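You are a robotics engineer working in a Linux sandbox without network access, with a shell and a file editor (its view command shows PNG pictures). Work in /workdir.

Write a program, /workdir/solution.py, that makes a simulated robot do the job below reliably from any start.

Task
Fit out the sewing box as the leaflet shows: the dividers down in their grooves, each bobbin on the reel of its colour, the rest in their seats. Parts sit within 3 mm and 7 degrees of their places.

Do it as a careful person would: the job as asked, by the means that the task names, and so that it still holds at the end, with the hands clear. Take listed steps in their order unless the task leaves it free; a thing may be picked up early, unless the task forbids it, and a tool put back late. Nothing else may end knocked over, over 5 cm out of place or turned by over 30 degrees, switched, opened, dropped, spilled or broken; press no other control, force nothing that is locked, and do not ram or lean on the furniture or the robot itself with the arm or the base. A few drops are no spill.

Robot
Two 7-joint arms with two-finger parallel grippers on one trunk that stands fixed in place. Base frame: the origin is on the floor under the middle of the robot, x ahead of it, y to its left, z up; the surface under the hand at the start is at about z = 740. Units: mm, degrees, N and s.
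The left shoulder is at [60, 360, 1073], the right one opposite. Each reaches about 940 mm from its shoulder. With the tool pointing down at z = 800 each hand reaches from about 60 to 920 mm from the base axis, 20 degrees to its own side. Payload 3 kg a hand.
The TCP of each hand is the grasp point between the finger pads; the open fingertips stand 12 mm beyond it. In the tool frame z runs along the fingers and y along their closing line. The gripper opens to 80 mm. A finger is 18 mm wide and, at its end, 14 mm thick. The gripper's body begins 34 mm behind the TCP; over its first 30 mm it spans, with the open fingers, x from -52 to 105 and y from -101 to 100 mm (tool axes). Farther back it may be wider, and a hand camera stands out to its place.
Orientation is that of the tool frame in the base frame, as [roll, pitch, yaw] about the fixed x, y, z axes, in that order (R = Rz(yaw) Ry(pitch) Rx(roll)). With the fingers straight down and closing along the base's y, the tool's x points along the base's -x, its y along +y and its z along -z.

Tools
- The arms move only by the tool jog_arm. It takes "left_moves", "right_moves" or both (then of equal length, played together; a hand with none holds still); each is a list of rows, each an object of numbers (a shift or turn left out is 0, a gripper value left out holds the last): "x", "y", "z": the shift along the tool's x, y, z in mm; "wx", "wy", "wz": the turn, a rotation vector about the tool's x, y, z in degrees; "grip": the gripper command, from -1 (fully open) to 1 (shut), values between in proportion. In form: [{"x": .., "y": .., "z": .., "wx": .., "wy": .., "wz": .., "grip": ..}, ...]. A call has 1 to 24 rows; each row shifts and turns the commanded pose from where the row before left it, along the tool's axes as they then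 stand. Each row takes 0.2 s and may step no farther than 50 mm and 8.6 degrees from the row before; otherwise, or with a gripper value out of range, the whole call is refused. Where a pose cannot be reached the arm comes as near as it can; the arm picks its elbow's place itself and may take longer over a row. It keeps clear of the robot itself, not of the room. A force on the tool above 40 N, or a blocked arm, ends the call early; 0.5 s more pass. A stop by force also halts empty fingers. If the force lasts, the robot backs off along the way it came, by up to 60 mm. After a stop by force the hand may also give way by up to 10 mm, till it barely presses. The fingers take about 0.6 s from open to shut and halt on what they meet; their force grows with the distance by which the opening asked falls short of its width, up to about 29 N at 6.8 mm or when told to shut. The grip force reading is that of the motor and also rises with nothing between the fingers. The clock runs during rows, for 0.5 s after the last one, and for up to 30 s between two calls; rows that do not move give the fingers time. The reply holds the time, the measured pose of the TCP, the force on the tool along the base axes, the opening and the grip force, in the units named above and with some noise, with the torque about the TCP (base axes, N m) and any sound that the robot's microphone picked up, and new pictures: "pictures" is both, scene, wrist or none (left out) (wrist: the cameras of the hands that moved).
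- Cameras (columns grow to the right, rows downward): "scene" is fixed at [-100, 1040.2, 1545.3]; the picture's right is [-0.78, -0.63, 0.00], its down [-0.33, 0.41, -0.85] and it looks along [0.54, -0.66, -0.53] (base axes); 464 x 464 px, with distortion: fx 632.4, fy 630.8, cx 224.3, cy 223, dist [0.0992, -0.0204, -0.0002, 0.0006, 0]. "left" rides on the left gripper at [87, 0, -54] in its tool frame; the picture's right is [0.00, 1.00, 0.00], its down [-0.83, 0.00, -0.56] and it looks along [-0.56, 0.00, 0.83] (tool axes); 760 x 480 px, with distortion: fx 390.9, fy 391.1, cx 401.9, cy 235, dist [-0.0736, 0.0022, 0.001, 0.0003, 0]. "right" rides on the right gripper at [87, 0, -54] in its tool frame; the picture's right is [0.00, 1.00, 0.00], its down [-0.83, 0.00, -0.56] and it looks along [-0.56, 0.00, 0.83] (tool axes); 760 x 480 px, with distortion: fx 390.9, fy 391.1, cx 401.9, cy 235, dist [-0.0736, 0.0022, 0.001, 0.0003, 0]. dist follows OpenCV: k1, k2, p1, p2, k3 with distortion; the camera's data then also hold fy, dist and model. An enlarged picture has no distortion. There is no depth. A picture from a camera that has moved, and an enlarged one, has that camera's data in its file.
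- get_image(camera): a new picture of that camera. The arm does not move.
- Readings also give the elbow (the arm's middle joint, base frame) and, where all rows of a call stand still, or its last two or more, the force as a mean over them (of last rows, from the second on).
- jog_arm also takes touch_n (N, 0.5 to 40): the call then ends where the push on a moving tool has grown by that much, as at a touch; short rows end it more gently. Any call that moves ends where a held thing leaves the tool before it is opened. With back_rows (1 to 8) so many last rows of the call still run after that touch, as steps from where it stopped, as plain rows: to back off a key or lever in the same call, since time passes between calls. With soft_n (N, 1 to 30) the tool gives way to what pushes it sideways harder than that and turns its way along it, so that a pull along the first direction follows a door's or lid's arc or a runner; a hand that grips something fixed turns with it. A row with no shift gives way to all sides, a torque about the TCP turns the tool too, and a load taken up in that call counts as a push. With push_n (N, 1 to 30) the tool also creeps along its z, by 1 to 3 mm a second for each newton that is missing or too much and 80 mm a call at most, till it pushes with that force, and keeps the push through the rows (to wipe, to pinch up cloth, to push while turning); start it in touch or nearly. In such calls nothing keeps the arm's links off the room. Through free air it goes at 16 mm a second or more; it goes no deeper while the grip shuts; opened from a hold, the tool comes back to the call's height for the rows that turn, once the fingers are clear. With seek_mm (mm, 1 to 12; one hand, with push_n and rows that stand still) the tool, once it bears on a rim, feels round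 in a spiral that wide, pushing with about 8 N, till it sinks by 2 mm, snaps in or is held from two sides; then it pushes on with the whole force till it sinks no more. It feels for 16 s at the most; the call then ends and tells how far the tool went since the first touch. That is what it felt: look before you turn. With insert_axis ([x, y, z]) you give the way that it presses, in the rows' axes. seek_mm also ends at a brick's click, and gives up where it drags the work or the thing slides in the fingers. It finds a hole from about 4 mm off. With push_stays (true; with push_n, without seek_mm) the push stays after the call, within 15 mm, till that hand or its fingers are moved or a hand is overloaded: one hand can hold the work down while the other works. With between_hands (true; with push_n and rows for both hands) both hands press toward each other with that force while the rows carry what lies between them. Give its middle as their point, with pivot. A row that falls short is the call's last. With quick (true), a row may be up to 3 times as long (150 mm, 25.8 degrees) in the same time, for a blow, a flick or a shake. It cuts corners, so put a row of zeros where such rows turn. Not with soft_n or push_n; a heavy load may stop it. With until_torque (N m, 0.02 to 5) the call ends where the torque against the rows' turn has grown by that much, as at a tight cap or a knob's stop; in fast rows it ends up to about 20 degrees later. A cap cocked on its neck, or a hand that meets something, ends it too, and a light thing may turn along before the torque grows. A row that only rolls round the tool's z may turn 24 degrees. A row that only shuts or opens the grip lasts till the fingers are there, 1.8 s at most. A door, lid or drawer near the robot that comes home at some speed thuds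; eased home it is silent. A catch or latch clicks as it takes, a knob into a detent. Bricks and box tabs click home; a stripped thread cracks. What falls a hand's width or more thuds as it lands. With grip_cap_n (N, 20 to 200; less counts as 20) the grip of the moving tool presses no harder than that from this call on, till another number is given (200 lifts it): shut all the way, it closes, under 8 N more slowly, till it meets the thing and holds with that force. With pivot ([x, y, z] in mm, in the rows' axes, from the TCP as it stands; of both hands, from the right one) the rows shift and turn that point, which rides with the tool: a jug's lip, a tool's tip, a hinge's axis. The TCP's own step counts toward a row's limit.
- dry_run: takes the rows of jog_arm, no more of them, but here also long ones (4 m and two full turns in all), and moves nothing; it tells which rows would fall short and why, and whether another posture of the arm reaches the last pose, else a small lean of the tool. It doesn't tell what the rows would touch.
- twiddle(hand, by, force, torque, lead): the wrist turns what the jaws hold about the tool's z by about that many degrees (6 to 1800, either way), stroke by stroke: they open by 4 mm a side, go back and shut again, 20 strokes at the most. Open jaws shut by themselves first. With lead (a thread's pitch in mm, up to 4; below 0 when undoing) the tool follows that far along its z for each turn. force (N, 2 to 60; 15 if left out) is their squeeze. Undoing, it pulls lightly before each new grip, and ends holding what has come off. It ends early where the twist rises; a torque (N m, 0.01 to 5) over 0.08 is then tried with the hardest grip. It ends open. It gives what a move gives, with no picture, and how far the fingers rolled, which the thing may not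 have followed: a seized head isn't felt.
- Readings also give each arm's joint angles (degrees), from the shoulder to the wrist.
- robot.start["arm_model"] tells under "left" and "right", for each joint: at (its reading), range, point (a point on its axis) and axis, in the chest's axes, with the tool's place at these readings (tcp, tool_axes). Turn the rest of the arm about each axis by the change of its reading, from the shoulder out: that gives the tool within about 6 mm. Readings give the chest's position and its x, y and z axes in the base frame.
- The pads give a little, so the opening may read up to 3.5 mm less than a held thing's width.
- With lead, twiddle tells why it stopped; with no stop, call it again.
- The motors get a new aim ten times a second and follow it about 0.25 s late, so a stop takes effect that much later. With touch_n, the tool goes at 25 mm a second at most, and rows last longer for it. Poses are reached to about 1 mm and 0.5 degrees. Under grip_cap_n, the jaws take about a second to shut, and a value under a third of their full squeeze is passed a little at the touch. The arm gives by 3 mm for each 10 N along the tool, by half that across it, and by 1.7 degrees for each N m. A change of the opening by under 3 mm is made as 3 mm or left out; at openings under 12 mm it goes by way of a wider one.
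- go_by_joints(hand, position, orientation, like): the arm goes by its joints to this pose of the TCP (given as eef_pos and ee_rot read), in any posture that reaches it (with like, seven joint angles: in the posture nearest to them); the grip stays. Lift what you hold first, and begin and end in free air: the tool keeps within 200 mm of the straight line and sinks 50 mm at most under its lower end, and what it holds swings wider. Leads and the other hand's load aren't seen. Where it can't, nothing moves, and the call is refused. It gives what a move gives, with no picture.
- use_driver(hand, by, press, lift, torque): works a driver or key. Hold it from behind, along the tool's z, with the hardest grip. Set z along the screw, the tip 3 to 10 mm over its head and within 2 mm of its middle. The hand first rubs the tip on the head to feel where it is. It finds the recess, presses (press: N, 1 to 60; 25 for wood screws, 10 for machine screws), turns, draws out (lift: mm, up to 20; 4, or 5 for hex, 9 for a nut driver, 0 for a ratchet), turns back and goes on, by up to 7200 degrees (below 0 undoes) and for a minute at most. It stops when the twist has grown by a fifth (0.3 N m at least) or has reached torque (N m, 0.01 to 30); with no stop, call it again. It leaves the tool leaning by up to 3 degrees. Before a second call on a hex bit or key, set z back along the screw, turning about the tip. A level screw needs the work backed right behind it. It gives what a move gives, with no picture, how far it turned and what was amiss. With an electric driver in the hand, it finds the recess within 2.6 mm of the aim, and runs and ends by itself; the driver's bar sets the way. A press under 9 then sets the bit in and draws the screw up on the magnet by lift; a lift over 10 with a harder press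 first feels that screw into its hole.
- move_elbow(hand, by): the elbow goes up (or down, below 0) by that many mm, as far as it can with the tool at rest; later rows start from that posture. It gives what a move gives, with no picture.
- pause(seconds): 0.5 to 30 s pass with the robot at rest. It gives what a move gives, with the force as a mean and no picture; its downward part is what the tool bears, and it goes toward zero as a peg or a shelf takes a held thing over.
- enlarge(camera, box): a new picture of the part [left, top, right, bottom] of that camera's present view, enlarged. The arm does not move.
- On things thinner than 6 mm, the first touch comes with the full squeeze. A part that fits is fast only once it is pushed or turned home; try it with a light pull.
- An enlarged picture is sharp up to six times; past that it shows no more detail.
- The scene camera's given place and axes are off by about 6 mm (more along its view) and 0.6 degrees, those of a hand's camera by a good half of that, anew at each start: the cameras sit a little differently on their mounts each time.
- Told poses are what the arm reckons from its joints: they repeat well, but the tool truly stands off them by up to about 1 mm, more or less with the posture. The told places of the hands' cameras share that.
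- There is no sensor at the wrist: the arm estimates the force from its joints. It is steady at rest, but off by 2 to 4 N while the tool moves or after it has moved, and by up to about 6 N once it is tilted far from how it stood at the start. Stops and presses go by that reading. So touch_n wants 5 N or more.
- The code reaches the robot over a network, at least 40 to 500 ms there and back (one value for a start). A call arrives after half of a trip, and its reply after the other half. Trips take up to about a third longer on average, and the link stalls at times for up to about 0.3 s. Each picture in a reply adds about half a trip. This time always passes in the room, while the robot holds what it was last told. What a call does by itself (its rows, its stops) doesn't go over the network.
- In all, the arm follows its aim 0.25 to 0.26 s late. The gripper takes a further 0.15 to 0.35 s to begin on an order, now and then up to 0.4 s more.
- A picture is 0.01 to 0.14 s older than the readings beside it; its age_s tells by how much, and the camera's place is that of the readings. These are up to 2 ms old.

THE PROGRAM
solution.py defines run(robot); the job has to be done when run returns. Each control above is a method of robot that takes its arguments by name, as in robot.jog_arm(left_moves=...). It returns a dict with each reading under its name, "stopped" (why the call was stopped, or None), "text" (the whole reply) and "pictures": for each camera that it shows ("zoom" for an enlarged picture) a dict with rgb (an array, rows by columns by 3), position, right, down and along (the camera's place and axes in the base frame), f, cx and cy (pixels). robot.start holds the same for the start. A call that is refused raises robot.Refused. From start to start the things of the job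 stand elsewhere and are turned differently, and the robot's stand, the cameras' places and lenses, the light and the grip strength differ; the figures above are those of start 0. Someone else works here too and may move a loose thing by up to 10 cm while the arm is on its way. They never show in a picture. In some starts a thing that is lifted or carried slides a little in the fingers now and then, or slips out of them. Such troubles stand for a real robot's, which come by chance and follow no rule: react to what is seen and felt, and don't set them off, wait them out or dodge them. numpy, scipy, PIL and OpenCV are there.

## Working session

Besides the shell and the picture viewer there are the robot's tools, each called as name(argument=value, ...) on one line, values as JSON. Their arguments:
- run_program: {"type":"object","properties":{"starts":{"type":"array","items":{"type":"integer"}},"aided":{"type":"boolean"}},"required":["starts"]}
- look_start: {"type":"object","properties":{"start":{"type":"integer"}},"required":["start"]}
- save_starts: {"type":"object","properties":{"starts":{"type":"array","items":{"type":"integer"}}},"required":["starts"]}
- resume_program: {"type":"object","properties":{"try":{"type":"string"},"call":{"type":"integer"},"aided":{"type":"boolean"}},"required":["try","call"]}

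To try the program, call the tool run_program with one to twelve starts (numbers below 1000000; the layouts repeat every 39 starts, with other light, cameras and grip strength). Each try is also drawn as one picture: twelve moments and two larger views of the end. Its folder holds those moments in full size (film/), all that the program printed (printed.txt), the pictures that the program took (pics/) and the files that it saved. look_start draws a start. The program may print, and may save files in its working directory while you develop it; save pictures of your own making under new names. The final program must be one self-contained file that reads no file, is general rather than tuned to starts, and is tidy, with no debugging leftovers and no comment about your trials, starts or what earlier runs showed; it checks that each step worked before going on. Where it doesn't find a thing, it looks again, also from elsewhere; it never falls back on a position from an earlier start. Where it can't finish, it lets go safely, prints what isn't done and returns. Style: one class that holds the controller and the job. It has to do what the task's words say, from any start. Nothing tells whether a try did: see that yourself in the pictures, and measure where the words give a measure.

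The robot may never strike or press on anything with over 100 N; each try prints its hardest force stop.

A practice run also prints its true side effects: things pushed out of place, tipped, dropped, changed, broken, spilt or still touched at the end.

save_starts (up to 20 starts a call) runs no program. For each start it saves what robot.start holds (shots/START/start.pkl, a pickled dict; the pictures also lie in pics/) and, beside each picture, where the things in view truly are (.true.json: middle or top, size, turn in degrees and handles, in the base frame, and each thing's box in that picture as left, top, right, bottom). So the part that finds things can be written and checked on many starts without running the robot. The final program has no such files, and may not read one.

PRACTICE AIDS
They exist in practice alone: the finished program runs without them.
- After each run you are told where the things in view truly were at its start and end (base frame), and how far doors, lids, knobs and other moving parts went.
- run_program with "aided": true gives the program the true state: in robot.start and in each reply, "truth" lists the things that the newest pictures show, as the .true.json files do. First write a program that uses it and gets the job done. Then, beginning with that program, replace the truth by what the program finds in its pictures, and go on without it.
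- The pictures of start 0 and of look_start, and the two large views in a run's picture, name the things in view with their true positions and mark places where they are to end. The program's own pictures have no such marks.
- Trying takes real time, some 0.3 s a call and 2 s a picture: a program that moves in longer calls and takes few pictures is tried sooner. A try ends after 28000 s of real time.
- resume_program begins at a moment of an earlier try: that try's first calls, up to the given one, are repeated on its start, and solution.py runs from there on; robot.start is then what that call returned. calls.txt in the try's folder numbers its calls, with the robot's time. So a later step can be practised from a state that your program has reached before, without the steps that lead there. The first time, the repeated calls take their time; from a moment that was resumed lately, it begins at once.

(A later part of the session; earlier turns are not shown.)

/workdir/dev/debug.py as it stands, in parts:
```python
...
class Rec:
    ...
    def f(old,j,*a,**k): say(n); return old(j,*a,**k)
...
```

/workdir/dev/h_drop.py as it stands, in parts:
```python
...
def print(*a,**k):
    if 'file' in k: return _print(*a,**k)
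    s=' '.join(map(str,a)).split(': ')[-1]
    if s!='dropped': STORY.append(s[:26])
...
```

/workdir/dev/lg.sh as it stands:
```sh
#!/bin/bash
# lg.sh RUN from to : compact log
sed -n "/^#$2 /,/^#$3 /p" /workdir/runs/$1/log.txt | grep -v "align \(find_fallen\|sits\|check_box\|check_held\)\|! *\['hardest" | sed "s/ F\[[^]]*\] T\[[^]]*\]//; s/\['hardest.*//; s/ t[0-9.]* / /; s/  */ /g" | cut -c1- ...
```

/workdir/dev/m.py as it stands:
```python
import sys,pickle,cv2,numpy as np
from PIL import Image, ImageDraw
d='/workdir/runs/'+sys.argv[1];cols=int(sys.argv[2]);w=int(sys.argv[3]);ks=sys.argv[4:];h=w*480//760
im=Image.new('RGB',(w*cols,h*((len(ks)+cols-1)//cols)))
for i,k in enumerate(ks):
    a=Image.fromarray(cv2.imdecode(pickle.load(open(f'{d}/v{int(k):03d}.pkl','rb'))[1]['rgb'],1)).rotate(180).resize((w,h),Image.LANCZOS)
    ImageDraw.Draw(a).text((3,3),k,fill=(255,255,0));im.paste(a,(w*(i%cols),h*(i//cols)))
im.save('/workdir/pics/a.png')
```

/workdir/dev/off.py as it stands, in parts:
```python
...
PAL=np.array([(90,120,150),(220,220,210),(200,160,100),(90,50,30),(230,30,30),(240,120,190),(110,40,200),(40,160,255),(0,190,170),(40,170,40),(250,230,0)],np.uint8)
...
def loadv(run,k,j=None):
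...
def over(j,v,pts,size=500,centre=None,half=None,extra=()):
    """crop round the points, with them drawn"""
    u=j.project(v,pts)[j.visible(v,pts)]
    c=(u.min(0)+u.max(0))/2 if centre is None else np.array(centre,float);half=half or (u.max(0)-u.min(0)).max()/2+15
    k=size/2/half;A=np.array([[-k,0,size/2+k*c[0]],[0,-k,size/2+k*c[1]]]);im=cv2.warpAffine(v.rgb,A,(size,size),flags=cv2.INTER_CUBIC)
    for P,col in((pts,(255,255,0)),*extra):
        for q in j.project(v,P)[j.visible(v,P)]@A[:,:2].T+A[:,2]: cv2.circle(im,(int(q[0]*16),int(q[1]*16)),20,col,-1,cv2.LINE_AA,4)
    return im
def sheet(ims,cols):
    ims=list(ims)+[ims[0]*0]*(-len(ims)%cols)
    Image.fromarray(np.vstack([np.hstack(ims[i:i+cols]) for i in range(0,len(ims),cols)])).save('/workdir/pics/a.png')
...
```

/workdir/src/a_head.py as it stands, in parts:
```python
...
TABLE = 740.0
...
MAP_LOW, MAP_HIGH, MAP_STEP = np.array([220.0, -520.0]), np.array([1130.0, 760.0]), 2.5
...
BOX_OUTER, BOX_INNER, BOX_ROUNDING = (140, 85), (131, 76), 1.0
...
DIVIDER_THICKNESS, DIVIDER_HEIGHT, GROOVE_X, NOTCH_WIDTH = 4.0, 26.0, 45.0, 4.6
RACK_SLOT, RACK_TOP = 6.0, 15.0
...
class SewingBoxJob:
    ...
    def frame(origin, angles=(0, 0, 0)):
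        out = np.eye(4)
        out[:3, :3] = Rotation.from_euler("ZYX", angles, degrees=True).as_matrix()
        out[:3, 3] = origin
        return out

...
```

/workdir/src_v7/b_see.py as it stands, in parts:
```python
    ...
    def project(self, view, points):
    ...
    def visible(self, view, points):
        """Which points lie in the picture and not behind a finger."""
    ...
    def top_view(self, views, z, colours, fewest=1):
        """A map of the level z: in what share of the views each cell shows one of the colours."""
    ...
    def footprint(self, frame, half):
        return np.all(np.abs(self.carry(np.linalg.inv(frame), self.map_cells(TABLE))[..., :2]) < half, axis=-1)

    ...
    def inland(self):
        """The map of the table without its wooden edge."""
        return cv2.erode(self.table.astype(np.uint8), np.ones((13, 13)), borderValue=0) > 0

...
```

run_program(starts=[122,168,216,256,296,336,376,416,456,496,543,583], aided=true)

```text
start 122: the program ran to its end; ended at 648 s after 233 calls; force stops 0; side effects: none; picture: runs/037_start122/film.png
truly, at the start (base frame, mm): sewing box middle [504.0, 205.0, 774.0], turned -86.0 degrees; long divider middle [678.0, 480.0, 759.0], turned -13.0 degrees; short divider middle [670.0, 445.0, 759.0], turned -13.0 degrees; short divider middle [662.0, 410.0, 759.0], turned -13.0 degrees; red cotton reel middle [611.0, -71.0, 760.0], turned 34.0 degrees; red bobbin middle [584.0, -217.0, 746.0], turned -93.0 degrees; yellow cotton reel middle [795.0, -36.0, 760.0], turned -155.0 degrees; yellow bobbin middle [784.0, 254.0, 746.0], turned 43.0 degrees; green cotton reel middle [454.0, -9.0, 760.0], turned 54.0 degrees; green bobbin middle [646.0, -9.0, 746.0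], turned 40.0 degrees; blue cotton reel middle [546.0, -8.0, 760.0], turned 123.0 degrees; blue bobbin middle [892.0, -96.0, 746.0], turned -158.0 degrees; purple cotton reel middle [819.0, 26.0, 760.0], turned 1.0 degrees; purple bobbin middle [790.0, -185.0, 746.0], turned 119.0 degrees; needle tube middle [704.0, -176.0, 772.0], turned 4.0 degrees; round tape measure middle [868.0, -204.0, 750.0], turned -17.0 degrees
truly, at the end (base frame, mm): sewing box middle [504.0, 205.0, 774.0], turned -86.0 degrees; long divider middle [504.0, 205.0, 765.0], turned -86.0 degrees; short divider middle [500.0, 250.0, 765.0], turned 4.0 degrees; short divider middle [507.0, 161.0, 765.0], turned 4.0 degrees; red cotton reel middle [536.0, 317.0, 772.0], turned -1.0 degrees; red bobbin middle [536.0, 317.0, 798.0], turned -53.0 degrees; yellow cotton reel middle [538.0, 276.0, 772.0], turned -75.0 degrees; yellow bobbin middle [540.0, 276.0, 798.0], turned 48.0 degrees; green cotton reel middle [543.0, 229.0, 772.0], turned 90.0 degrees; green bobbin middle [543.0, 229.0, 798.0], turned 55.0 degrees; blue cotton reel middle [550.0, 141.0, 772.0], turned 168.0 degrees; blue bobbin middle [550.0, 141.0, 798.0], turned 127.0 degrees; purple cotton reel middle [553.0, 100.0, 772.0], turned 116.0 degrees; purple bobbin middle [553.0, 100.0, 798.0], turned 139.0 degrees; needle tube middle [546.0, 187.0, 784.0], turned 39.0 degrees; round tape measure middle [459.0, 290.0, 762.0], turned -22.0 degrees
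#18 survey [503.85 205.5  739.93   0.     0.   -85.45] []
The box is fitted out.
#233 end 647.5 cpu 36

start 168: the program ran to its end; ended at 861 s after 296 calls; force stops 0; side effects: none; picture: runs/037_start168/film.png
truly, at the start (base frame, mm): sewing box middle [492.0, 216.0, 774.0], turned 176.0 degrees; long divider middle [564.0, 448.0, 759.0], turned 2.0 degrees; short divider middle [566.0, 412.0, 759.0], turned 2.0 degrees; short divider middle [567.0, 376.0, 759.0], turned 2.0 degrees; red cotton reel middle [819.0, -112.0, 760.0], turned -143.0 degrees; red bobbin middle [608.0, -318.0, 746.0], turned 120.0 degrees; yellow cotton reel middle [527.0, -131.0, 760.0], turned -175.0 degrees; yellow bobbin middle [887.0, -142.0, 746.0], turned 148.0 degrees; green cotton reel middle [600.0, -145.0, 760.0], turned -109.0 degrees; green bobbin middle [709.0, 198.0, 746.0], turned -100.0 degrees; blue cotton reel middle [660.0, -165.0, 760.0], turned -143.0 degrees; blue bobbin middle [718.0, -21.0, 746.0], turned 109.0 degrees; purple cotton reel middle [470.0, -36.0, 760.0], turned 115.0 degrees; purple bobbin middle [654.0, -226.0, 746.0], turned -159.0 degrees; needle tube middle [613.0, 66.0, 772.0], turned 149.0 degrees; round tape measure middle [411.0, -193.0, 750.0], turned -80.0 degrees
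truly, at the end (base frame, mm): sewing box middle [493.0, 216.0, 774.0], turned 176.0 degrees; long divider middle [493.0, 216.0, 765.0], turned -4.0 degrees; short divider middle [448.0, 219.0, 765.0], turned -94.0 degrees; short divider middle [538.0, 213.0, 765.0], turned -94.0 degrees; red cotton reel middle [599.0, 168.0, 772.0], turned 36.0 degrees; red bobbin middle [599.0, 169.0, 798.0], turned 160.0 degrees; yellow cotton reel middle [558.0, 171.0, 772.0], turned 170.0 degrees; yellow bobbin middle [558.0, 172.0, 798.0], turned -80.0 degrees; green cotton reel middle [511.0, 174.0, 772.0], turned 121.0 degrees; green bobbin middle [511.0, 174.0, 798.0], turned -109.0 degrees; blue cotton reel middle [422.0, 181.0, 772.0], turned -148.0 degrees; blue bobbin middle [423.0, 181.0, 798.0], turned 169.0 degrees; purple cotton reel middle [381.0, 183.0, 772.0], turned 95.0 degrees; purple bobbin middle [382.0, 184.0, 798.0], turned -115.0 degrees; needle tube middle [469.0, 178.0, 784.0], turned 149.0 degrees; round tape measure middle [584.0, 248.0, 762.0], turned -170.0 degrees
#18 survey [492.05 215.44 739.56   0.     0.   176.07] []
#101   ! row 6 (right hand): the held thing left the tool; the comman 
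green reel: it slipped out of the fingers
#118 set_down
#230 insert stopped at 2.5
#236 insert stopped at 2.8
#236 set_down
#271 insert stopped at 2.4
The box is fitted out.
#296 end 860.6 cpu 64

start 216: the program ran to its end; ended at 1160 s after 371 calls; force stops 0; side effects: none; picture: runs/037_start216/film.png
truly, at the start (base frame, mm): sewing box middle [616.0, 159.0, 774.0], turned 91.0 degrees; long divider middle [632.0, 445.0, 759.0], turned 10.0 degrees; short divider middle [639.0, 410.0, 759.0], turned 10.0 degrees; short divider middle [645.0, 374.0, 759.0], turned 10.0 degrees; red cotton reel middle [680.0, -44.0, 760.0], turned -170.0 degrees; red bobbin middle [580.0, -141.0, 746.0], turned 170.0 degrees; yellow cotton reel middle [772.0, -175.0, 760.0], turned 101.0 degrees; yellow bobbin middle [760.0, -122.0, 746.0], turned 34.0 degrees; green cotton reel middle [800.0, -256.0, 760.0], turned -14.0 degrees; green bobbin middle [733.0, -11.0, 746.0], turned 123.0 degrees; blue cotton reel middle [648.0, -94.0, 760.0], turned 98.0 degrees; blue bobbin middle [507.0, -44.0, 746.0], turned 20.0 degrees; purple cotton reel middle [673.0, -189.0, 760.0], turned -104.0 degrees; purple bobbin middle [445.0, -94.0, 746.0], turned -126.0 degrees; needle tube middle [454.0, -276.0, 772.0], turned 62.0 degrees; round tape measure middle [631.0, -288.0, 750.0], turned -124.0 degrees
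truly, at the end (base frame, mm): sewing box middle [615.0, 158.0, 774.0], turned 91.0 degrees; long divider middle [615.0, 158.0, 765.0], turned -89.0 degrees; short divider middle [615.0, 204.0, 765.0], turned -179.0 degrees; short divider middle [616.0, 113.0, 765.0], turned 1.0 degrees; red cotton reel middle [578.0, 49.0, 772.0], turned -130.0 degrees; red bobbin middle [578.0, 48.0, 798.0], turned 175.0 degrees; yellow cotton reel middle [577.0, 90.0, 772.0], turned 166.0 degrees; yellow bobbin middle [577.0, 89.0, 798.0], turned 54.0 degrees; green cotton reel middle [576.0, 137.0, 772.0], turned 51.0 degrees; green bobbin middle [576.0, 137.0, 798.0], turned 158.0 degrees; blue cotton reel middle [574.0, 225.0, 772.0], turned 154.0 degrees; blue bobbin middle [574.0, 226.0, 798.0], turned 36.0 degrees; purple cotton reel middle [573.0, 266.0, 772.0], turned 126.0 degrees; purple bobbin middle [573.0, 266.0, 798.0], turned -87.0 degrees; needle tube middle [575.0, 179.0, 784.0], turned 25.0 degrees; round tape measure middle [656.0, 71.0, 762.0], turned 6.0 degrees
#18 survey [615.58 159.   739.77   0.     0.    91.23] []
#193 set_down
#194   ! row 9 (right hand): the held thing left the tool; the comman ['heard: thud']
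thimble: it slipped out of the fingers
#211 set_down
#220 by joints left [-25.3, -29.3, 0.2, 151.1, -0.1, 58.1, -25.2]
#249   ! row 2 (right hand): the held thing left the tool; the comman 
needle tube: it slipped out of the fingers
#268 set_down
needle tube: the left hand did not get through: it fell short
#270 set_down
#279 by joints left [-25.5, -29.2, 0.2, 150.9, 0.3, 58.4, -25.6]
needle tube: the fingers did not get hold of it
#311 set_down
#320 by joints left [-25.3, -29.3, 0.2, 151.1, 0.0, 58.1, -25.2]
#323 by joints right [-5.7, -35.6, -4.3, 155.6, -2.6, 59.9, -8.0]
#368 sits False thimble inspect
The box is fitted out.
#371 end 1159.7 cpu 109

start 256: the program ran to its end; ended at 945 s after 328 calls; force stops 0; side effects: none; picture: runs/037_start256/film.png
truly, at the start (base frame, mm): sewing box middle [573.0, 141.0, 774.0], turned -90.0 degrees; long divider middle [583.0, 401.0, 759.0], turned 18.0 degrees; short divider middle [594.0, 367.0, 759.0], turned 18.0 degrees; short divider middle [605.0, 332.0, 759.0], turned 18.0 degrees; red cotton reel middle [517.0, -76.0, 760.0], turned 172.0 degrees; red bobbin middle [862.0, -250.0, 746.0], turned -137.0 degrees; yellow cotton reel middle [673.0, -181.0, 760.0], turned 15.0 degrees; yellow bobbin middle [754.0, -137.0, 746.0], turned -21.0 degrees; green cotton reel middle [763.0, 63.0, 760.0], turned -91.0 degrees; green bobbin middle [410.0, 185.0, 746.0], turned 116.0 degrees; blue cotton reel middle [756.0, 140.0, 760.0], turned -120.0 degrees; blue bobbin middle [791.0, -191.0, 746.0], turned 14.0 degrees; purple cotton reel middle [613.0, -43.0, 760.0], turned -74.0 degrees; purple bobbin middle [641.0, -104.0, 746.0], turned 90.0 degrees; needle tube middle [611.0,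 -139.0, 772.0], turned 3.0 degrees; round tape measure middle [611.0, -234.0, 750.0], turned -157.0 degrees
truly, at the end (base frame, mm): sewing box middle [574.0, 142.0, 774.0], turned -90.0 degrees; long divider middle [574.0, 142.0, 765.0], turned -90.0 degrees; short divider middle [573.0, 187.0, 765.0], turned 0.0 degrees; short divider middle [574.0, 97.0, 765.0], turned -180.0 degrees; red cotton reel middle [614.0, 251.0, 772.0], turned 137.0 degrees; red bobbin middle [613.0, 252.0, 798.0], turned -97.0 degrees; yellow cotton reel middle [614.0, 210.0, 772.0], turned 47.0 degrees; yellow bobbin middle [614.0, 210.0, 798.0], turned 4.0 degrees; green cotton reel middle [614.0, 162.0, 772.0], turned -141.0 degrees; green bobbin middle [614.0, 162.0, 798.0], turned 127.0 degrees; blue cotton reel middle [614.0, 74.0, 772.0], turned -175.0 degrees; blue bobbin middle [614.0, 74.0, 798.0], turned 44.0 degrees; purple cotton reel middle [615.0, 33.0, 772.0], turned -25.0 degrees; purple bobbin middle [615.0, 33.0, 798.0], turned 125.0 degrees; needle tube middle [614.0, 121.0, 784.0], turned 23.0 degrees; round tape measure middle [535.0, 230.0, 762.0], turned 153.0 degrees
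#18 survey [572.8  141.38 739.32   0.     0.   -89.59] []
#97 insert stopped at 3.9
#101 SLID yellow reel [-1.5 -0.   3.7] 2
#104 insert stopped at 60.3
#104 set_down
#148   ! row 6 (right hand): the held thing left the tool; the comman 
purple reel: it slipped out of the fingers
#166 set_down
#195 by joints left [-10.5, -30.0, -14.1, 150.9, -7.9, 58.6, -18.6]
#198 by joints right [-6.0, -35.7, -3.9, 155.7, -2.7, 59.9, -7.7]
#207 insert stopped at 15.9
#211 box moved [-1.  3. -0.]
#212 SLID red bobbin [-1.9 -0.1  1.8] 0
#214 insert stopped at 17.3
#214 set_down
#229 insert stopped at 15.2
#232 box moved [ 0.  5. -0.]
The box is fitted out.
#328 end 945.1 cpu 64

start 296: the program ran to its end; ended at 939 s after 333 calls; force stops 0; side effects: none; picture: runs/037_start296/film.png
truly, at the start (base frame, mm): sewing box middle [598.0, 245.0, 774.0], turned -94.0 degrees; long divider middle [679.0, 538.0, 759.0], turned -7.0 degrees; short divider middle [675.0, 502.0, 759.0], turned -7.0 degrees; short divider middle [670.0, 467.0, 759.0], turned -7.0 degrees; red cotton reel middle [866.0, -28.0, 760.0], turned -89.0 degrees; red bobbin middle [754.0, 368.0, 746.0], turned 5.0 degrees; yellow cotton reel middle [432.0, 179.0, 760.0], turned 154.0 degrees; yellow bobbin middle [739.0, 75.0, 746.0], turned -157.0 degrees; green cotton reel middle [745.0, -128.0, 760.0], turned 129.0 degrees; green bobbin middle [356.0, -163.0, 746.0], turned 22.0 degrees; blue cotton reel middle [667.0, 68.0, 760.0], turned -88.0 degrees; blue bobbin middle [348.0, 214.0, 746.0], turned 30.0 degrees; purple cotton reel middle [645.0, -48.0, 760.0], turned -98.0 degrees; purple bobbin middle [551.0, -46.0, 746.0], turned -29.0 degrees; needle tube middle [597.0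, 51.0, 772.0], turned 146.0 degrees; round tape measure middle [349.0, 90.0, 750.0], turned -83.0 degrees
truly, at the end (base frame, mm): sewing box middle [598.0, 244.0, 774.0], turned -94.0 degrees; long divider middle [597.0, 244.0, 765.0], turned -94.0 degrees; short divider middle [601.0, 289.0, 765.0], turned -4.0 degrees; short divider middle [594.0, 200.0, 765.0], turned -4.0 degrees; red cotton reel middle [646.0, 350.0, 772.0], turned -10.0 degrees; red bobbin middle [645.0, 351.0, 798.0], turned 20.0 degrees; yellow cotton reel middle [643.0, 309.0, 772.0], turned 99.0 degrees; yellow bobbin middle [643.0, 309.0, 798.0], turned -157.0 degrees; green cotton reel middle [639.0, 262.0, 772.0], turned 68.0 degrees; green bobbin middle [639.0, 261.0, 798.0], turned 72.0 degrees; blue cotton reel middle [633.0, 173.0, 772.0], turned -83.0 degrees; blue bobbin middle [633.0, 173.0, 798.0], turned 35.0 degrees; purple cotton reel middle [630.0, 133.0, 772.0], turned -53.0 degrees; purple bobbin middle [630.0, 133.0, 798.0], turned -24.0 degrees; needle tube middle [637.0, 221.0, 784.0], turned 141.0 degrees; round tape measure middle [566.0, 335.0, 762.0], turned -71.0 degrees
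#19 survey [597.66 245.18 739.84  -0.    -0.   -94.17] []
#25   ! row 15 (left hand): the held thing left the tool; the comman 
long divider: it slipped out of the fingers
#44 SLID long divider [-1.6 -0.3  7.9] 0
#108 set_down
#142 set_down
#210 set_down
#290   ! row 9 (left hand): the held thing left the tool; the command ['heard: thud']
tape measure: it slipped out of the fingers
#307 SLID tape measure [-1.3  0.6  4.8] 3
#309 insert stopped at 5.1
#313 SLID tape measure [-1.2  0.2  5.1] 0
#315 insert stopped at 5.0
#315 set_down
The box is fitted out.
#333 end 938.8 cpu 78

start 336: the program ran to its end; ended at 730 s after 256 calls; force stops 0; side effects: none; picture: runs/037_start336/film.png
truly, at the start (base frame, mm): sewing box middle [576.0, 136.0, 774.0], turned -89.0 degrees; long divider middle [541.0, 411.0, 759.0], turned 29.0 degrees; short divider middle [559.0, 379.0, 759.0], turned 29.0 degrees; short divider middle [576.0, 348.0, 759.0], turned 29.0 degrees; red cotton reel middle [622.0, -197.0, 760.0], turned 175.0 degrees; red bobbin middle [694.0, -78.0, 746.0], turned -99.0 degrees; yellow cotton reel middle [874.0, -162.0, 760.0], turned 128.0 degrees; yellow bobbin middle [551.0, -274.0, 746.0], turned -34.0 degrees; green cotton reel middle [402.0, 15.0, 760.0], turned 169.0 degrees; green bobbin middle [762.0, 133.0, 746.0], turned 66.0 degrees; blue cotton reel middle [726.0, 189.0, 760.0], turned 32.0 degrees; blue bobbin middle [421.0, -135.0, 746.0], turned -51.0 degrees; purple cotton reel middle [617.0, -272.0, 760.0], turned 166.0 degrees; purple bobbin middle [780.0, -241.0, 746.0], turned -134.0 degrees; needle tube middle [753.0, 26.0, 772.0], turned 71.0 degrees; round tape measure middle [686.0, -167.0,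 750.0], turned 86.0 degrees
truly, at the end (base frame, mm): sewing box middle [576.0, 137.0, 774.0], turned -89.0 degrees; long divider middle [576.0, 137.0, 765.0], turned -89.0 degrees; short divider middle [577.0, 92.0, 765.0], turned 1.0 degrees; short divider middle [575.0, 182.0, 765.0], turned 1.0 degrees; red cotton reel middle [614.0, 246.0, 772.0], turned 36.0 degrees; red bobbin middle [615.0, 246.0, 798.0], turned -79.0 degrees; yellow cotton reel middle [616.0, 206.0, 772.0], turned -28.0 degrees; yellow bobbin middle [616.0, 206.0, 798.0], turned 1.0 degrees; green cotton reel middle [616.0, 158.0, 772.0], turned 149.0 degrees; green bobbin middle [616.0, 157.0, 798.0], turned 26.0 degrees; blue cotton reel middle [617.0, 70.0, 772.0], turned -13.0 degrees; blue bobbin middle [618.0, 70.0, 798.0], turned -46.0 degrees; purple cotton reel middle [617.0, 28.0, 772.0], turned -134.0 degrees; purple bobbin middle [618.0, 29.0, 798.0], turned -109.0 degrees; needle tube middle [616.0, 117.0, 784.0], turned 61.0 degrees; round tape measure middle [536.0, 224.0, 762.0], turned 26.0 degrees
#18 survey [575.15 135.   739.47   0.     0.   -89.44] []
#90 set_down
#104 insert stopped at 2.6
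#222 insert stopped at 15.4
The box is fitted out.
#256 end 730.2 cpu 41

start 376: the program ran to its end; ended at 721 s after 243 calls; force stops 0; side effects: none; picture: runs/037_start376/film.png
truly, at the start (base frame, mm): sewing box middle [565.0, 236.0, 774.0], turned -83.0 degrees; long divider middle [555.0, 501.0, 759.0], turned -2.0 degrees; short divider middle [554.0, 465.0, 759.0], turned -2.0 degrees; short divider middle [553.0, 429.0, 759.0], turned -2.0 degrees; red cotton reel middle [444.0, 1.0, 760.0], turned -178.0 degrees; red bobbin middle [739.0, 198.0, 746.0], turned -123.0 degrees; yellow cotton reel middle [629.0, -44.0, 760.0], turned -2.0 degrees; yellow bobbin middle [682.0, -203.0, 746.0], turned 15.0 degrees; green cotton reel middle [460.0, -111.0, 760.0], turned -145.0 degrees; green bobbin middle [426.0, 243.0, 746.0], turned 138.0 degrees; blue cotton reel middle [363.0, -117.0, 760.0], turned 57.0 degrees; blue bobbin middle [683.0, -94.0, 746.0], turned 122.0 degrees; purple cotton reel middle [583.0, 53.0, 760.0], turned -56.0 degrees; purple bobbin middle [667.0, 41.0, 746.0], turned 118.0 degrees; needle tube middle [525.0, 3.0, 772.0], turned 75.0 degrees; round tape measure middle [840.0, -79.0, 750.0], turned 165.0 degrees
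truly, at the end (base frame, mm): sewing box middle [565.0, 236.0, 774.0], turned -83.0 degrees; long divider middle [565.0, 236.0, 765.0], turned -83.0 degrees; short divider middle [570.0, 191.0, 765.0], turned 7.0 degrees; short divider middle [559.0, 280.0, 765.0], turned 7.0 degrees; red cotton reel middle [592.0, 349.0, 772.0], turned 157.0 degrees; red bobbin middle [592.0, 350.0, 798.0], turned -112.0 degrees; yellow cotton reel middle [596.0, 308.0, 772.0], turned -36.0 degrees; yellow bobbin middle [597.0, 308.0, 798.0], turned 59.0 degrees; green cotton reel middle [602.0, 260.0, 772.0], turned -155.0 degrees; green bobbin middle [603.0, 261.0, 798.0], turned 138.0 degrees; blue cotton reel middle [613.0, 174.0, 772.0], turned 102.0 degrees; blue bobbin middle [613.0, 174.0, 798.0], turned 137.0 degrees; purple cotton reel middle [618.0, 132.0, 772.0], turned -72.0 degrees; purple bobbin middle [618.0, 133.0, 798.0], turned 118.0 degrees; needle tube middle [607.0, 220.0, 784.0], turned 75.0 degrees; round tape measure middle [515.0, 319.0, 762.0], turned 140.0 degrees
#18 survey [564.44 235.93 739.65   0.     0.   -83.07] []
#145 set_down
The box is fitted out.
#243 end 720.8 cpu 35

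start 416: the program ran to its end; ended at 755 s after 273 calls; force stops 0; side effects: none; picture: runs/037_start416/film.png
truly, at the start (base frame, mm): sewing box middle [695.0, 226.0, 774.0], turned -73.0 degrees; long divider middle [553.0, 543.0, 759.0], turned 24.0 degrees; short divider middle [568.0, 510.0, 759.0], turned 24.0 degrees; short divider middle [583.0, 478.0, 759.0], turned 24.0 degrees; red cotton reel middle [528.0, 351.0, 760.0], turned 22.0 degrees; red bobbin middle [507.0, 291.0, 746.0], turned -85.0 degrees; yellow cotton reel middle [472.0, -185.0, 760.0], turned 56.0 degrees; yellow bobbin middle [514.0, -132.0, 746.0], turned -138.0 degrees; green cotton reel middle [590.0, -7.0, 760.0], turned 163.0 degrees; green bobbin middle [829.0, -126.0, 746.0], turned 153.0 degrees; blue cotton reel middle [535.0, 113.0, 760.0], turned -144.0 degrees; blue bobbin middle [679.0, -21.0, 746.0], turned -113.0 degrees; purple cotton reel middle [601.0, -77.0, 760.0], turned -90.0 degrees; purple bobbin middle [722.0, -2.0, 746.0], turned 176.0 degrees; needle tube middle [673.0, 31.0, 772.0], turned 125.0 degrees; round tape measure middle [399.0, 245.0, 750.0], turned 31.0 degrees
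truly, at the end (base frame, mm): sewing box middle [695.0, 226.0, 774.0], turned -73.0 degrees; long divider middle [695.0, 226.0, 765.0], turned -73.0 degrees; short divider middle [708.0, 183.0, 765.0], turned 18.0 degrees; short divider middle [681.0, 269.0, 765.0], turned 18.0 degrees; red cotton reel middle [701.0, 342.0, 772.0], turned -33.0 degrees; red bobbin middle [701.0, 342.0, 798.0], turned -75.0 degrees; yellow cotton reel middle [713.0, 303.0, 772.0], turned 51.0 degrees; yellow bobbin middle [713.0, 303.0, 798.0], turned -93.0 degrees; green cotton reel middle [727.0, 257.0, 772.0], turned 137.0 degrees; green bobbin middle [728.0, 257.0, 798.0], turned -161.0 degrees; blue cotton reel middle [754.0, 173.0, 772.0], turned -179.0 degrees; blue bobbin middle [754.0, 173.0, 798.0], turned 172.0 degrees; purple cotton reel middle [766.0, 134.0, 772.0], turned -105.0 degrees; purple bobbin middle [766.0, 134.0, 798.0], turned -130.0 degrees; needle tube middle [740.0, 217.0, 784.0], turned 135.0 degrees; round tape measure middle [632.0, 298.0, 762.0], turned 31.0 degrees
#19 survey [694.02 226.92 739.59   0.     0.   -72.18] []
#167 set_down
pincushion: it is not where it was
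#252 insert stopped at 5.2
The box is fitted out.
#273 end 755.2 cpu 49

start 456: the program ran to its end; ended at 902 s after 300 calls; force stops 0; side effects: none; picture: runs/037_start456/film.png
truly, at the start (base frame, mm): sewing box middle [491.0, 280.0, 774.0], turned -164.0 degrees; long divider middle [540.0, 508.0, 759.0], turned -5.0 degrees; short divider middle [537.0, 473.0, 759.0], turned -5.0 degrees; short divider middle [534.0, 437.0, 759.0], turned -5.0 degrees; red cotton reel middle [548.0, 117.0, 760.0], turned -130.0 degrees; red bobbin middle [601.0, 22.0, 746.0], turned -16.0 degrees; yellow cotton reel middle [649.0, 38.0, 760.0], turned -4.0 degrees; yellow bobbin middle [690.0, 38.0, 746.0], turned 88.0 degrees; green cotton reel middle [367.0, 106.0, 760.0], turned -29.0 degrees; green bobbin middle [433.0, -23.0, 746.0], turned 137.0 degrees; blue cotton reel middle [734.0, 285.0, 760.0], turned -31.0 degrees; blue bobbin middle [471.0, 103.0, 746.0], turned 2.0 degrees; purple cotton reel middle [719.0, 118.0, 760.0], turned 93.0 degrees; purple bobbin middle [841.0, -7.0, 746.0], turned -4.0 degrees; needle tube middle [784.0, 206.0, 772.0], turned 159.0 degrees; round tape measure middle [722.0, -55.0, 750.0], turned 82.0 degrees
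truly, at the end (base frame, mm): sewing box middle [490.0, 280.0, 774.0], turned -163.0 degrees; long divider middle [490.0, 280.0, 765.0], turned 17.0 degrees; short divider middle [534.0, 293.0, 765.0], turned -73.0 degrees; short divider middle [447.0, 267.0, 765.0], turned -74.0 degrees; red cotton reel middle [606.0, 272.0, 772.0], turned -105.0 degrees; red bobbin middle [606.0, 273.0, 798.0], turned 9.0 degrees; yellow cotton reel middle [568.0, 261.0, 772.0], turned 31.0 degrees; yellow bobbin middle [568.0, 261.0, 798.0], turned 98.0 degrees; green cotton reel middle [521.0, 247.0, 772.0], turned 10.0 degrees; green bobbin middle [521.0, 247.0, 798.0], turned -178.0 degrees; blue cotton reel middle [437.0, 222.0, 772.0], turned -27.0 degrees; blue bobbin middle [437.0, 222.0, 798.0], turned 16.0 degrees; purple cotton reel middle [397.0, 210.0, 772.0], turned 118.0 degrees; purple bobbin middle [398.0, 210.0, 798.0], turned -121.0 degrees; needle tube middle [482.0, 236.0, 784.0], turned 154.0 degrees; round tape measure middle [564.0, 342.0, 762.0], turned 2.0 degrees
#19 survey [ 490.49  280.28  740.04   -0.     -0.   -163.5 ] []
#137 sits False red bobbin leave
#146 drag
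red bobbin: the fingers met something on the way down
#187 sits True red bobbin find_again
green bobbin: the fingers did not get hold of it
The box is fitted out.
#300 end 901.5 cpu 75

start 496: the program ran to its end; ended at 2054 s after 574 calls; force stops 0; side effects: none; picture: runs/037_start496/film.png
truly, at the start (base frame, mm): sewing box middle [449.0, 120.0, 774.0], turned -7.0 degrees; long divider middle [579.0, 353.0, 759.0], turned -25.0 degrees; short divider middle [564.0, 320.0, 759.0], turned -25.0 degrees; short divider middle [548.0, 288.0, 759.0], turned -25.0 degrees; red cotton reel middle [687.0, -121.0, 760.0], turned 103.0 degrees; red bobbin middle [506.0, -193.0, 746.0], turned 143.0 degrees; yellow cotton reel middle [716.0, 106.0, 760.0], turned -51.0 degrees; yellow bobbin middle [586.0, -185.0, 746.0], turned 42.0 degrees; green cotton reel middle [513.0, -47.0, 760.0], turned -7.0 degrees; green bobbin middle [726.0, -259.0, 746.0], turned -92.0 degrees; blue cotton reel middle [842.0, -228.0, 760.0], turned 170.0 degrees; blue bobbin middle [337.0, -134.0, 746.0], turned 145.0 degrees; purple cotton reel middle [570.0, -59.0, 760.0], turned -139.0 degrees; purple bobbin middle [668.0, 225.0, 746.0], turned 127.0 degrees; needle tube middle [773.0, -126.0, 772.0], turned 80.0 degrees; round tape measure middle [656.0, 133.0, 750.0], turned 97.0 degrees
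truly, at the end (base frame, mm): sewing box middle [447.0, 120.0, 774.0], turned -6.0 degrees; long divider middle [437.0, -144.0, 742.0], turned -59.0 degrees; short divider middle [492.0, 115.0, 765.0], turned -96.0 degrees; short divider middle [402.0, 125.0, 765.0], turned -96.0 degrees; red cotton reel middle [344.0, 171.0, 772.0], turned -117.0 degrees; red bobbin middle [343.0, 171.0, 798.0], turned 159.0 degrees; yellow cotton reel middle [384.0, 166.0, 772.0], turned -56.0 degrees; yellow bobbin middle [385.0, 167.0, 798.0], turned 82.0 degrees; green cotton reel middle [431.0, 162.0, 772.0], turned -27.0 degrees; green bobbin middle [431.0, 162.0, 798.0], turned -43.0 degrees; blue cotton reel middle [519.0, 152.0, 772.0], turned 40.0 degrees; blue bobbin middle [519.0, 152.0, 798.0], turned 150.0 degrees; purple cotton reel middle [560.0, 147.0, 772.0], turned -164.0 degrees; purple bobbin middle [560.0, 148.0, 798.0], turned 122.0 degrees; needle tube middle [472.0, 157.0, 784.0], turned 49.0 degrees; round tape measure middle [356.0, 90.0, 762.0], turned 177.0 degrees
#18 survey [448.75 120.47 739.81   0.     0.    -6.47] []
#24 SLID long divider [-102.2  246.5   76.4] 0
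#27 SLID long divider [-104.6  246.2   76.8] 0
#61 SLID second short divider [-0.9 -7.  70.6] 0
#64 SLID second short divider [-1.6 -6.5 70.5] 0
#69 insert stopped at 25.3
#76 SLID second short divider [-1.7 -6.9 71. ] 0
#83 insert stopped at 24.9
#86 SLID second short divider [-2.7 -8.1 70. ] 0
#90 insert stopped at 21.7
#97 SLID second short divider [-12.3  -6.   77.7] 87
#101 insert stopped at 8.9
#105 not down
#119 set_down
#134 pass_over
#152 SLID second short divider [-9.6 -0.1  0.4] 1
#155 SLID second short divider [-9.9 -0.2 -0.8] 0
#160 insert stopped at 14.9
#167 SLID second short divider [-9.6 -0.1 -0.5] 0
#174 insert stopped at 15.3
#177 SLID second short divider [-9.6  0.3 -1. ] 0
#181 insert stopped at 16.2
#188 SLID second short divider [-9.9 -0.2  0.1] 0
#192 insert stopped at 16.1
#195 SLID second short divider [-10.3   0.2  -0.3] 1
#199 insert stopped at 15.3
#199 set_down
#208 by joints left [-9.7, -30.1, -14.8, 150.7, -8.7, 59.1, -18.1]
#222 set_down
#238 pass_over
#272 by joints right [-6.0, -35.6, -3.8, 155.6, -2.8, 60.0, -7.7]
#336 sits False red bobbin leave
red bobbin: the fingers met something on the way down
#384 sits True red bobbin find_again
#436 insert stopped at 5.2
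#442 insert stopped at 5.1
#442 set_down
#463   ! row 6 (right hand): the held thing left the tool; the comman ['heard: thud']
needle tube: it slipped out of the fingers
#480 set_down
#501   ! row 2 (right hand): the held thing left the tool; the comman 
needle tube: it slipped out of the fingers
#518 set_down
#568 sits False long divider inspect
#571 sits False long divider inspect
#571 sits False thimble inspect
#574 sits False thimble inspect
Not done: long divider, thimble
#574 end 2053.8 cpu 177

start 543: the program ran to its end; ended at 671 s after 251 calls; force stops 0; side effects: none; picture: runs/037_start543/film.png
truly, at the start (base frame, mm): sewing box middle [511.0, 183.0, 774.0], turned 5.0 degrees; long divider middle [735.0, 452.0, 759.0], turned -19.0 degrees; short divider middle [723.0, 418.0, 759.0], turned -19.0 degrees; short divider middle [712.0, 384.0, 759.0], turned -19.0 degrees; red cotton reel middle [569.0, -131.0, 760.0], turned 174.0 degrees; red bobbin middle [767.0, 170.0, 746.0], turned -150.0 degrees; yellow cotton reel middle [792.0, -155.0, 760.0], turned -2.0 degrees; yellow bobbin middle [782.0, -270.0, 746.0], turned -12.0 degrees; green cotton reel middle [547.0, -70.0, 760.0], turned -121.0 degrees; green bobbin middle [871.0, -140.0, 746.0], turned -49.0 degrees; blue cotton reel middle [677.0, -86.0, 760.0], turned -179.0 degrees; blue bobbin middle [645.0, -203.0, 746.0], turned 83.0 degrees; purple cotton reel middle [645.0, -38.0, 760.0], turned 155.0 degrees; purple bobbin middle [712.0, 78.0, 746.0], turned 126.0 degrees; needle tube middle [728.0, -66.0, 772.0], turned -9.0 degrees; round tape measure middle [567.0, -230.0, 750.0], turned -35.0 degrees
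truly, at the end (base frame, mm): sewing box middle [510.0, 183.0, 774.0], turned 5.0 degrees; long divider middle [510.0, 184.0, 765.0], turned 5.0 degrees; short divider middle [465.0, 180.0, 765.0], turned -85.0 degrees; short divider middle [555.0, 188.0, 765.0], turned -85.0 degrees; red cotton reel middle [398.0, 213.0, 772.0], turned 173.0 degrees; red bobbin middle [399.0, 214.0, 798.0], turned -160.0 degrees; yellow cotton reel middle [439.0, 218.0, 772.0], turned 3.0 degrees; yellow bobbin middle [439.0, 218.0, 798.0], turned 38.0 degrees; green cotton reel middle [487.0, 222.0, 772.0], turned -131.0 degrees; green bobbin middle [487.0, 221.0, 798.0], turned -159.0 degrees; blue cotton reel middle [575.0, 230.0, 772.0], turned -164.0 degrees; blue bobbin middle [574.0, 230.0, 798.0], turned 118.0 degrees; purple cotton reel middle [615.0, 233.0, 772.0], turned -179.0 degrees; purple bobbin middle [615.0, 232.0, 798.0], turned 136.0 degrees; needle tube middle [527.0, 225.0, 784.0], turned 36.0 degrees; round tape measure middle [426.0, 137.0, 762.0], turned 5.0 degrees
#18 survey [509.82 183.54 739.54   0.     0.     5.04] []
#203 insert stopped at 16.3
#209 insert stopped at 15.7
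#209 set_down
The box is fitted out.
#251 end 670.7 cpu 37

start 583: the program ran to its end; ended at 779 s after 252 calls; force stops 0; side effects: none; picture: runs/037_start583/film.png
truly, at the start (base frame, mm): sewing box middle [600.0, 163.0, 774.0], turned -88.0 degrees; long divider middle [560.0, 428.0, 759.0], turned 0.0 degrees; short divider middle [561.0, 392.0, 759.0], turned 0.0 degrees; short divider middle [561.0, 356.0, 759.0], turned 0.0 degrees; red cotton reel middle [534.0, -124.0, 760.0], turned -116.0 degrees; red bobbin middle [561.0, -274.0, 746.0], turned 12.0 degrees; yellow cotton reel middle [745.0, -29.0, 760.0], turned 57.0 degrees; yellow bobbin middle [470.0, 120.0, 746.0], turned -134.0 degrees; green cotton reel middle [507.0, -179.0, 760.0], turned 96.0 degrees; green bobbin middle [748.0, -226.0, 746.0], turned -110.0 degrees; blue cotton reel middle [487.0, -62.0, 760.0], turned 115.0 degrees; blue bobbin middle [425.0, 237.0, 746.0], turned -85.0 degrees; purple cotton reel middle [731.0, -160.0, 760.0], turned 79.0 degrees; purple bobbin middle [745.0, -85.0, 746.0], turned -102.0 degrees; needle tube middle [841.0, -174.0, 772.0], turned 42.0 degrees; round tape measure middle [641.0, -88.0, 750.0], turned -15.0 degrees
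truly, at the end (base frame, mm): sewing box middle [600.0, 162.0, 774.0], turned -88.0 degrees; long divider middle [600.0, 162.0, 765.0], turned -88.0 degrees; short divider middle [598.0, 207.0, 765.0], turned 2.0 degrees; short divider middle [601.0, 117.0, 765.0], turned 2.0 degrees; red cotton reel middle [635.0, 272.0, 772.0], turned -141.0 degrees; red bobbin middle [636.0, 272.0, 798.0], turned -123.0 degrees; yellow cotton reel middle [637.0, 231.0, 772.0], turned 11.0 degrees; yellow bobbin middle [637.0, 232.0, 798.0], turned -113.0 degrees; green cotton reel middle [639.0, 184.0, 772.0], turned 126.0 degrees; green bobbin middle [639.0, 184.0, 798.0], turned -80.0 degrees; blue cotton reel middle [643.0, 96.0, 772.0], turned 159.0 degrees; blue bobbin middle [643.0, 96.0, 798.0], turned -90.0 degrees; purple cotton reel middle [644.0, 56.0, 772.0], turned 144.0 degrees; purple bobbin middle [644.0, 54.0, 798.0], turned -88.0 degrees; needle tube middle [640.0, 142.0, 784.0], turned -19.0 degrees; round tape measure middle [557.0, 248.0, 762.0], turned -76.0 degrees
#18 survey [599.48 163.47 739.33   0.     0.   -87.57] []
green reel: it is not where it was
The box is fitted out.
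#252 end 778.5 cpu 38
```

```bash
cd /workdir; dev/lg.sh 037_start496 18 40 | grep -v "align refine\|align survey" | head -24; python3 dev/m.py 037_start496 3 560 2 4 19 24 39 57
```

```text
#18 l n3 p[486.6, 181.2, 948.7] r[-179.7, -4.2, 58.5] w79.9 
 survey [448.75 120.47 739.81 0. 0. -6.47] []
===== long divider 18
#19 l n18 p[468.6, 366.9, 890.5] r[-180.0, 0.1, 154.5] w60.1 
 align pinpoint [3.86 0.73 0. 0. 0. 0.15] 0.61
 take long divider left [531.2 336. 770. -25.35 0. 0. ] 18.0
#20 l n9 p[531.6, 336.3, 814.6] r[-180.0, 0.0, 154.5] w18.1 
#21 l n14 {'touch_n': 8} p[531.3, 335.7, 770.7] r[-180.0, 0.1, 154.5] w18.1 
#22 l n1 p[531.3, 335.7, 770.7] r[-180.0, 0.1, 154.9] w3.4 
#23 l n2 p[530.9, 336.2, 815.5] r[180.0, 0.1, 155.0] w3.4 
#24 l n13 p[449.0, 120.2, 847.5] r[-179.8, 0.2, 173.3] w3.4 
 true [-102.19 246.52 76.4 ] 0
 SLID long divider [-102.2 246.5 76.4] 0
 fit [ 1. 0. -0. 0. 0. 0.]
#25 l n9 p[457.4, 200.4, 831.7] r[179.9, 0.0, 173.6] w3.4 
#26 l n24 {'touch_n': 12} p[458.3, 200.3, 802.7] r[179.9, 0.0, 173.6] w3.4 row 19 (left hand): touch 
 squared 0.4
#27 l n10 p[447.8, 119.8, 847.6] r[179.9, 0.0, 173.6] w3.4 
 true [-104.59 246.18 76.82] 0
 SLID long divider [-104.6 246.2 76.8] 0
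 fit [ 0.8 0. -0. 0. 0. 0. ]
#28 l n2 p[449.2, 120.3, 805.6] r[179.9, 0.0, 173.6] w3.2 
#29 l n24 p[449.5, 119.2, 800.7] r[179.9, 0.0, 173.6] w3.2 
#30 l n21 p[448.4, 120.1, 798.4] r[179.9, 0.0, 173.6] w3.2 Traceback (most recent call last):
  File "/workdir/dev/m.py", line 6, in <module>
    a=Image.fromarray(cv2.imdecode(pickle.load(open(f'{d}/v{int(k):03d}.pkl','rb'))[1]['rgb'],1)).rotate(180).resize((w,h),Image.LANCZOS)
                                               ~~~~^^^^^^^^^^^^^^^^^^^^^^^^^^^^^^^
FileNotFoundError: [Errno 2] No such file or directory: '/workdir/runs/037_start496/v039.pkl'
```

View /workdir/pics/a.png

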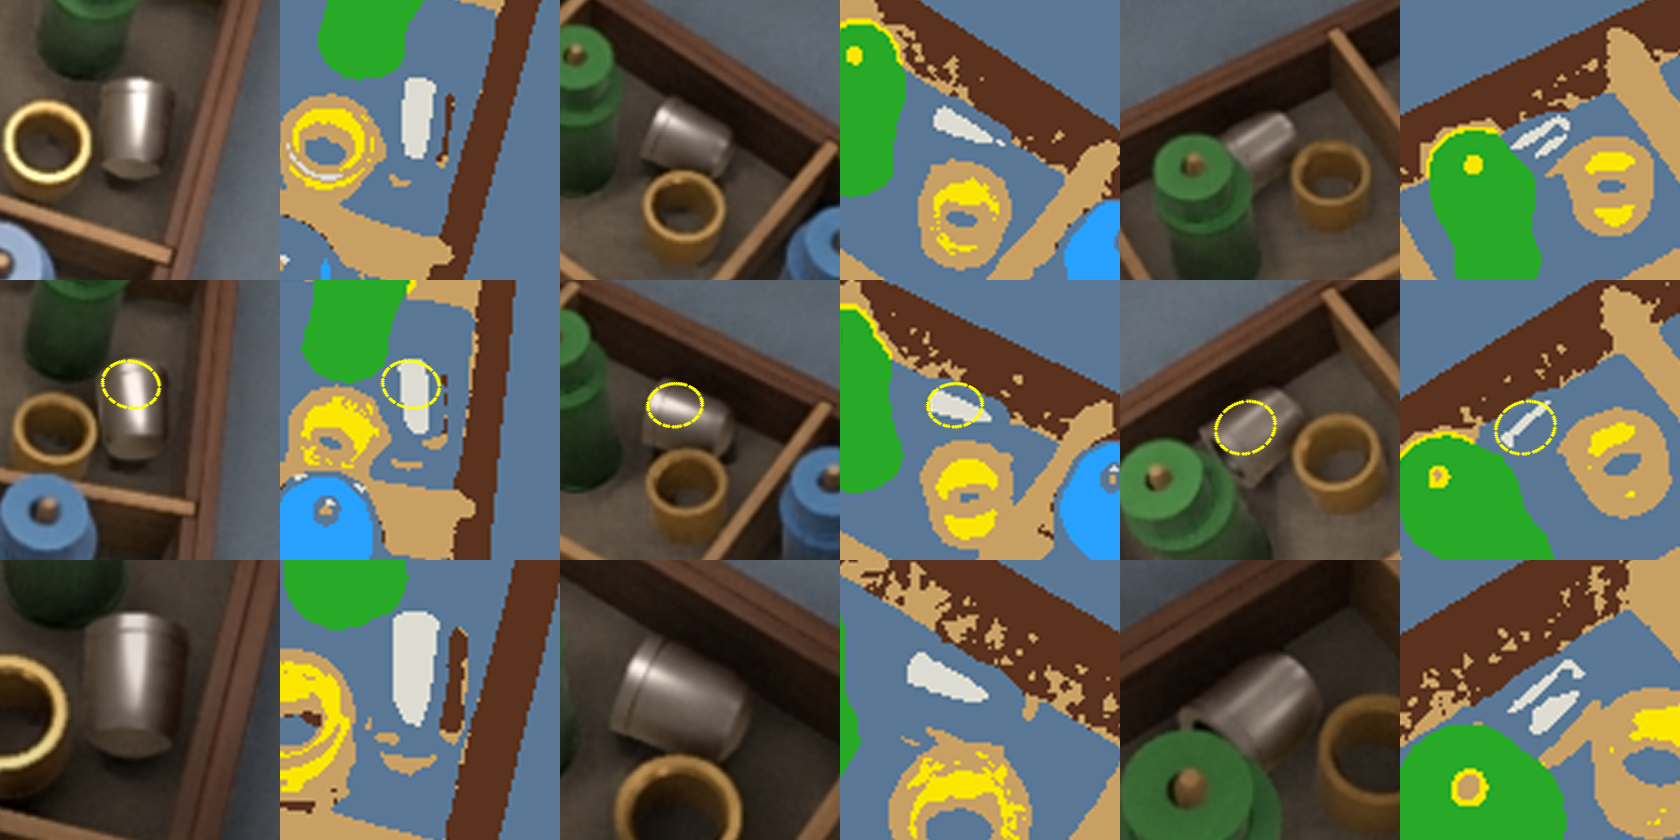

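```bash
cd /workdir/dev && cat t24.py | head -30; cat > t40.py <<'E'
from off import *
run=sys.argv[1]
ks=sorted(int(f[-7:-4]) for f in glob.glob(f'/workdir/runs/{run}/v*.pkl'))
j,_=loadv(run,ks[14]);vs=[loadv(run,k,j)[1] for k in ks[:8]]
top=TABLE+RACK_SLOT+DIVIDER_HEIGHT
st=j.top_view(vs,top-3,["wood"])**2*j.inland()*~j.footprint(j.box,BOX_OUTER)
c=((j.parts[1].frame[:2,3]-MAP_LOW)/MAP_STEP).astype(int)
im=cv2.resize((st[max(c[0]-90,0):c[0]+90,c[1]-90:c[1]+90][::-1,::-1]*255).astype(np.uint8),(480,480),interpolation=cv2.INTER_NEAREST)
ims=[np.dstack([im]*3)]
for v in vs[:4]:
    u=j.project(v,j.parts[1].frame[None,:3,3])[0]
    if j.visible(v,j.parts[1].frame[None,:3,3])[0]:
        ims.append(over(j,v,j.parts[1].frame[None,:3,3],480,centre=u,half=170));ims.append(over(j,SimpleNamespace(**{**vars(v),'rgb':PAL[v.labels]}),j.parts[1].frame[None,:3,3],480,centre=u,half=170))
sheet(ims[:6],3);print([p.frame[:3,3] for p in j.parts[:3]])
E
python3 t40.py 037_start496
```

```text
from off import *
import re
def survey_views(run):
    s=sorted(glob.glob(f'/workdir/runs/{run}/s[0-9]*.pkl'))[0];st,table,room,clutter=pickle.load(open(s,'rb'))
    ks=sorted(int(f[-7:-4]) for f in glob.glob(f'/workdir/runs/{run}/v*.pkl'));ks=[k for k in ks if k<=int(s[-7:-4])]
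    j,_=loadv(run,ks[-1]);j.mount=st['mount'];j.box=st['box']
    return j,[loadv(run,k,j)[1] for k in ks]
if __name__=='__main__':
  for run in sys.argv[1:]:
    run=run.split('/')[-1];j,vs=survey_views(run);vs=vs[:8];T=allt[int(run.split('start')[1])%39];out=[]
    for p in j.parts: p.frame=None
    for p in sorted(j.parts,key=lambda p:-p.middle[2]):
        if not p.round: continue
        sc,f=j.find_round(p,j.cleared_for(p,vs));p.frame=f if sc>.9 else None
        t=[v for k,v in (T.items() if isinstance(T,dict) else [(x['name'],x) for x in T]) if all(w in k for w in p.name.split())]
        e=np.linalg.norm(f[:2,3]-np.array(t[0]['middle'] if 'middle' in t[0] else t[0]['centre'])[:2]) if t and f is not None else -1
        if sc<1.2 or e>4 or p.steel: out.append(f'{p.name} {sc:.2f} e{e:.0f} {None if f is None else f[:2,3].round()}')
    print(run,out,flush=True)
[array([535., 335., 746.]), array([545., 290., 746.]), array([535. , 372.5, 746. ])]
```

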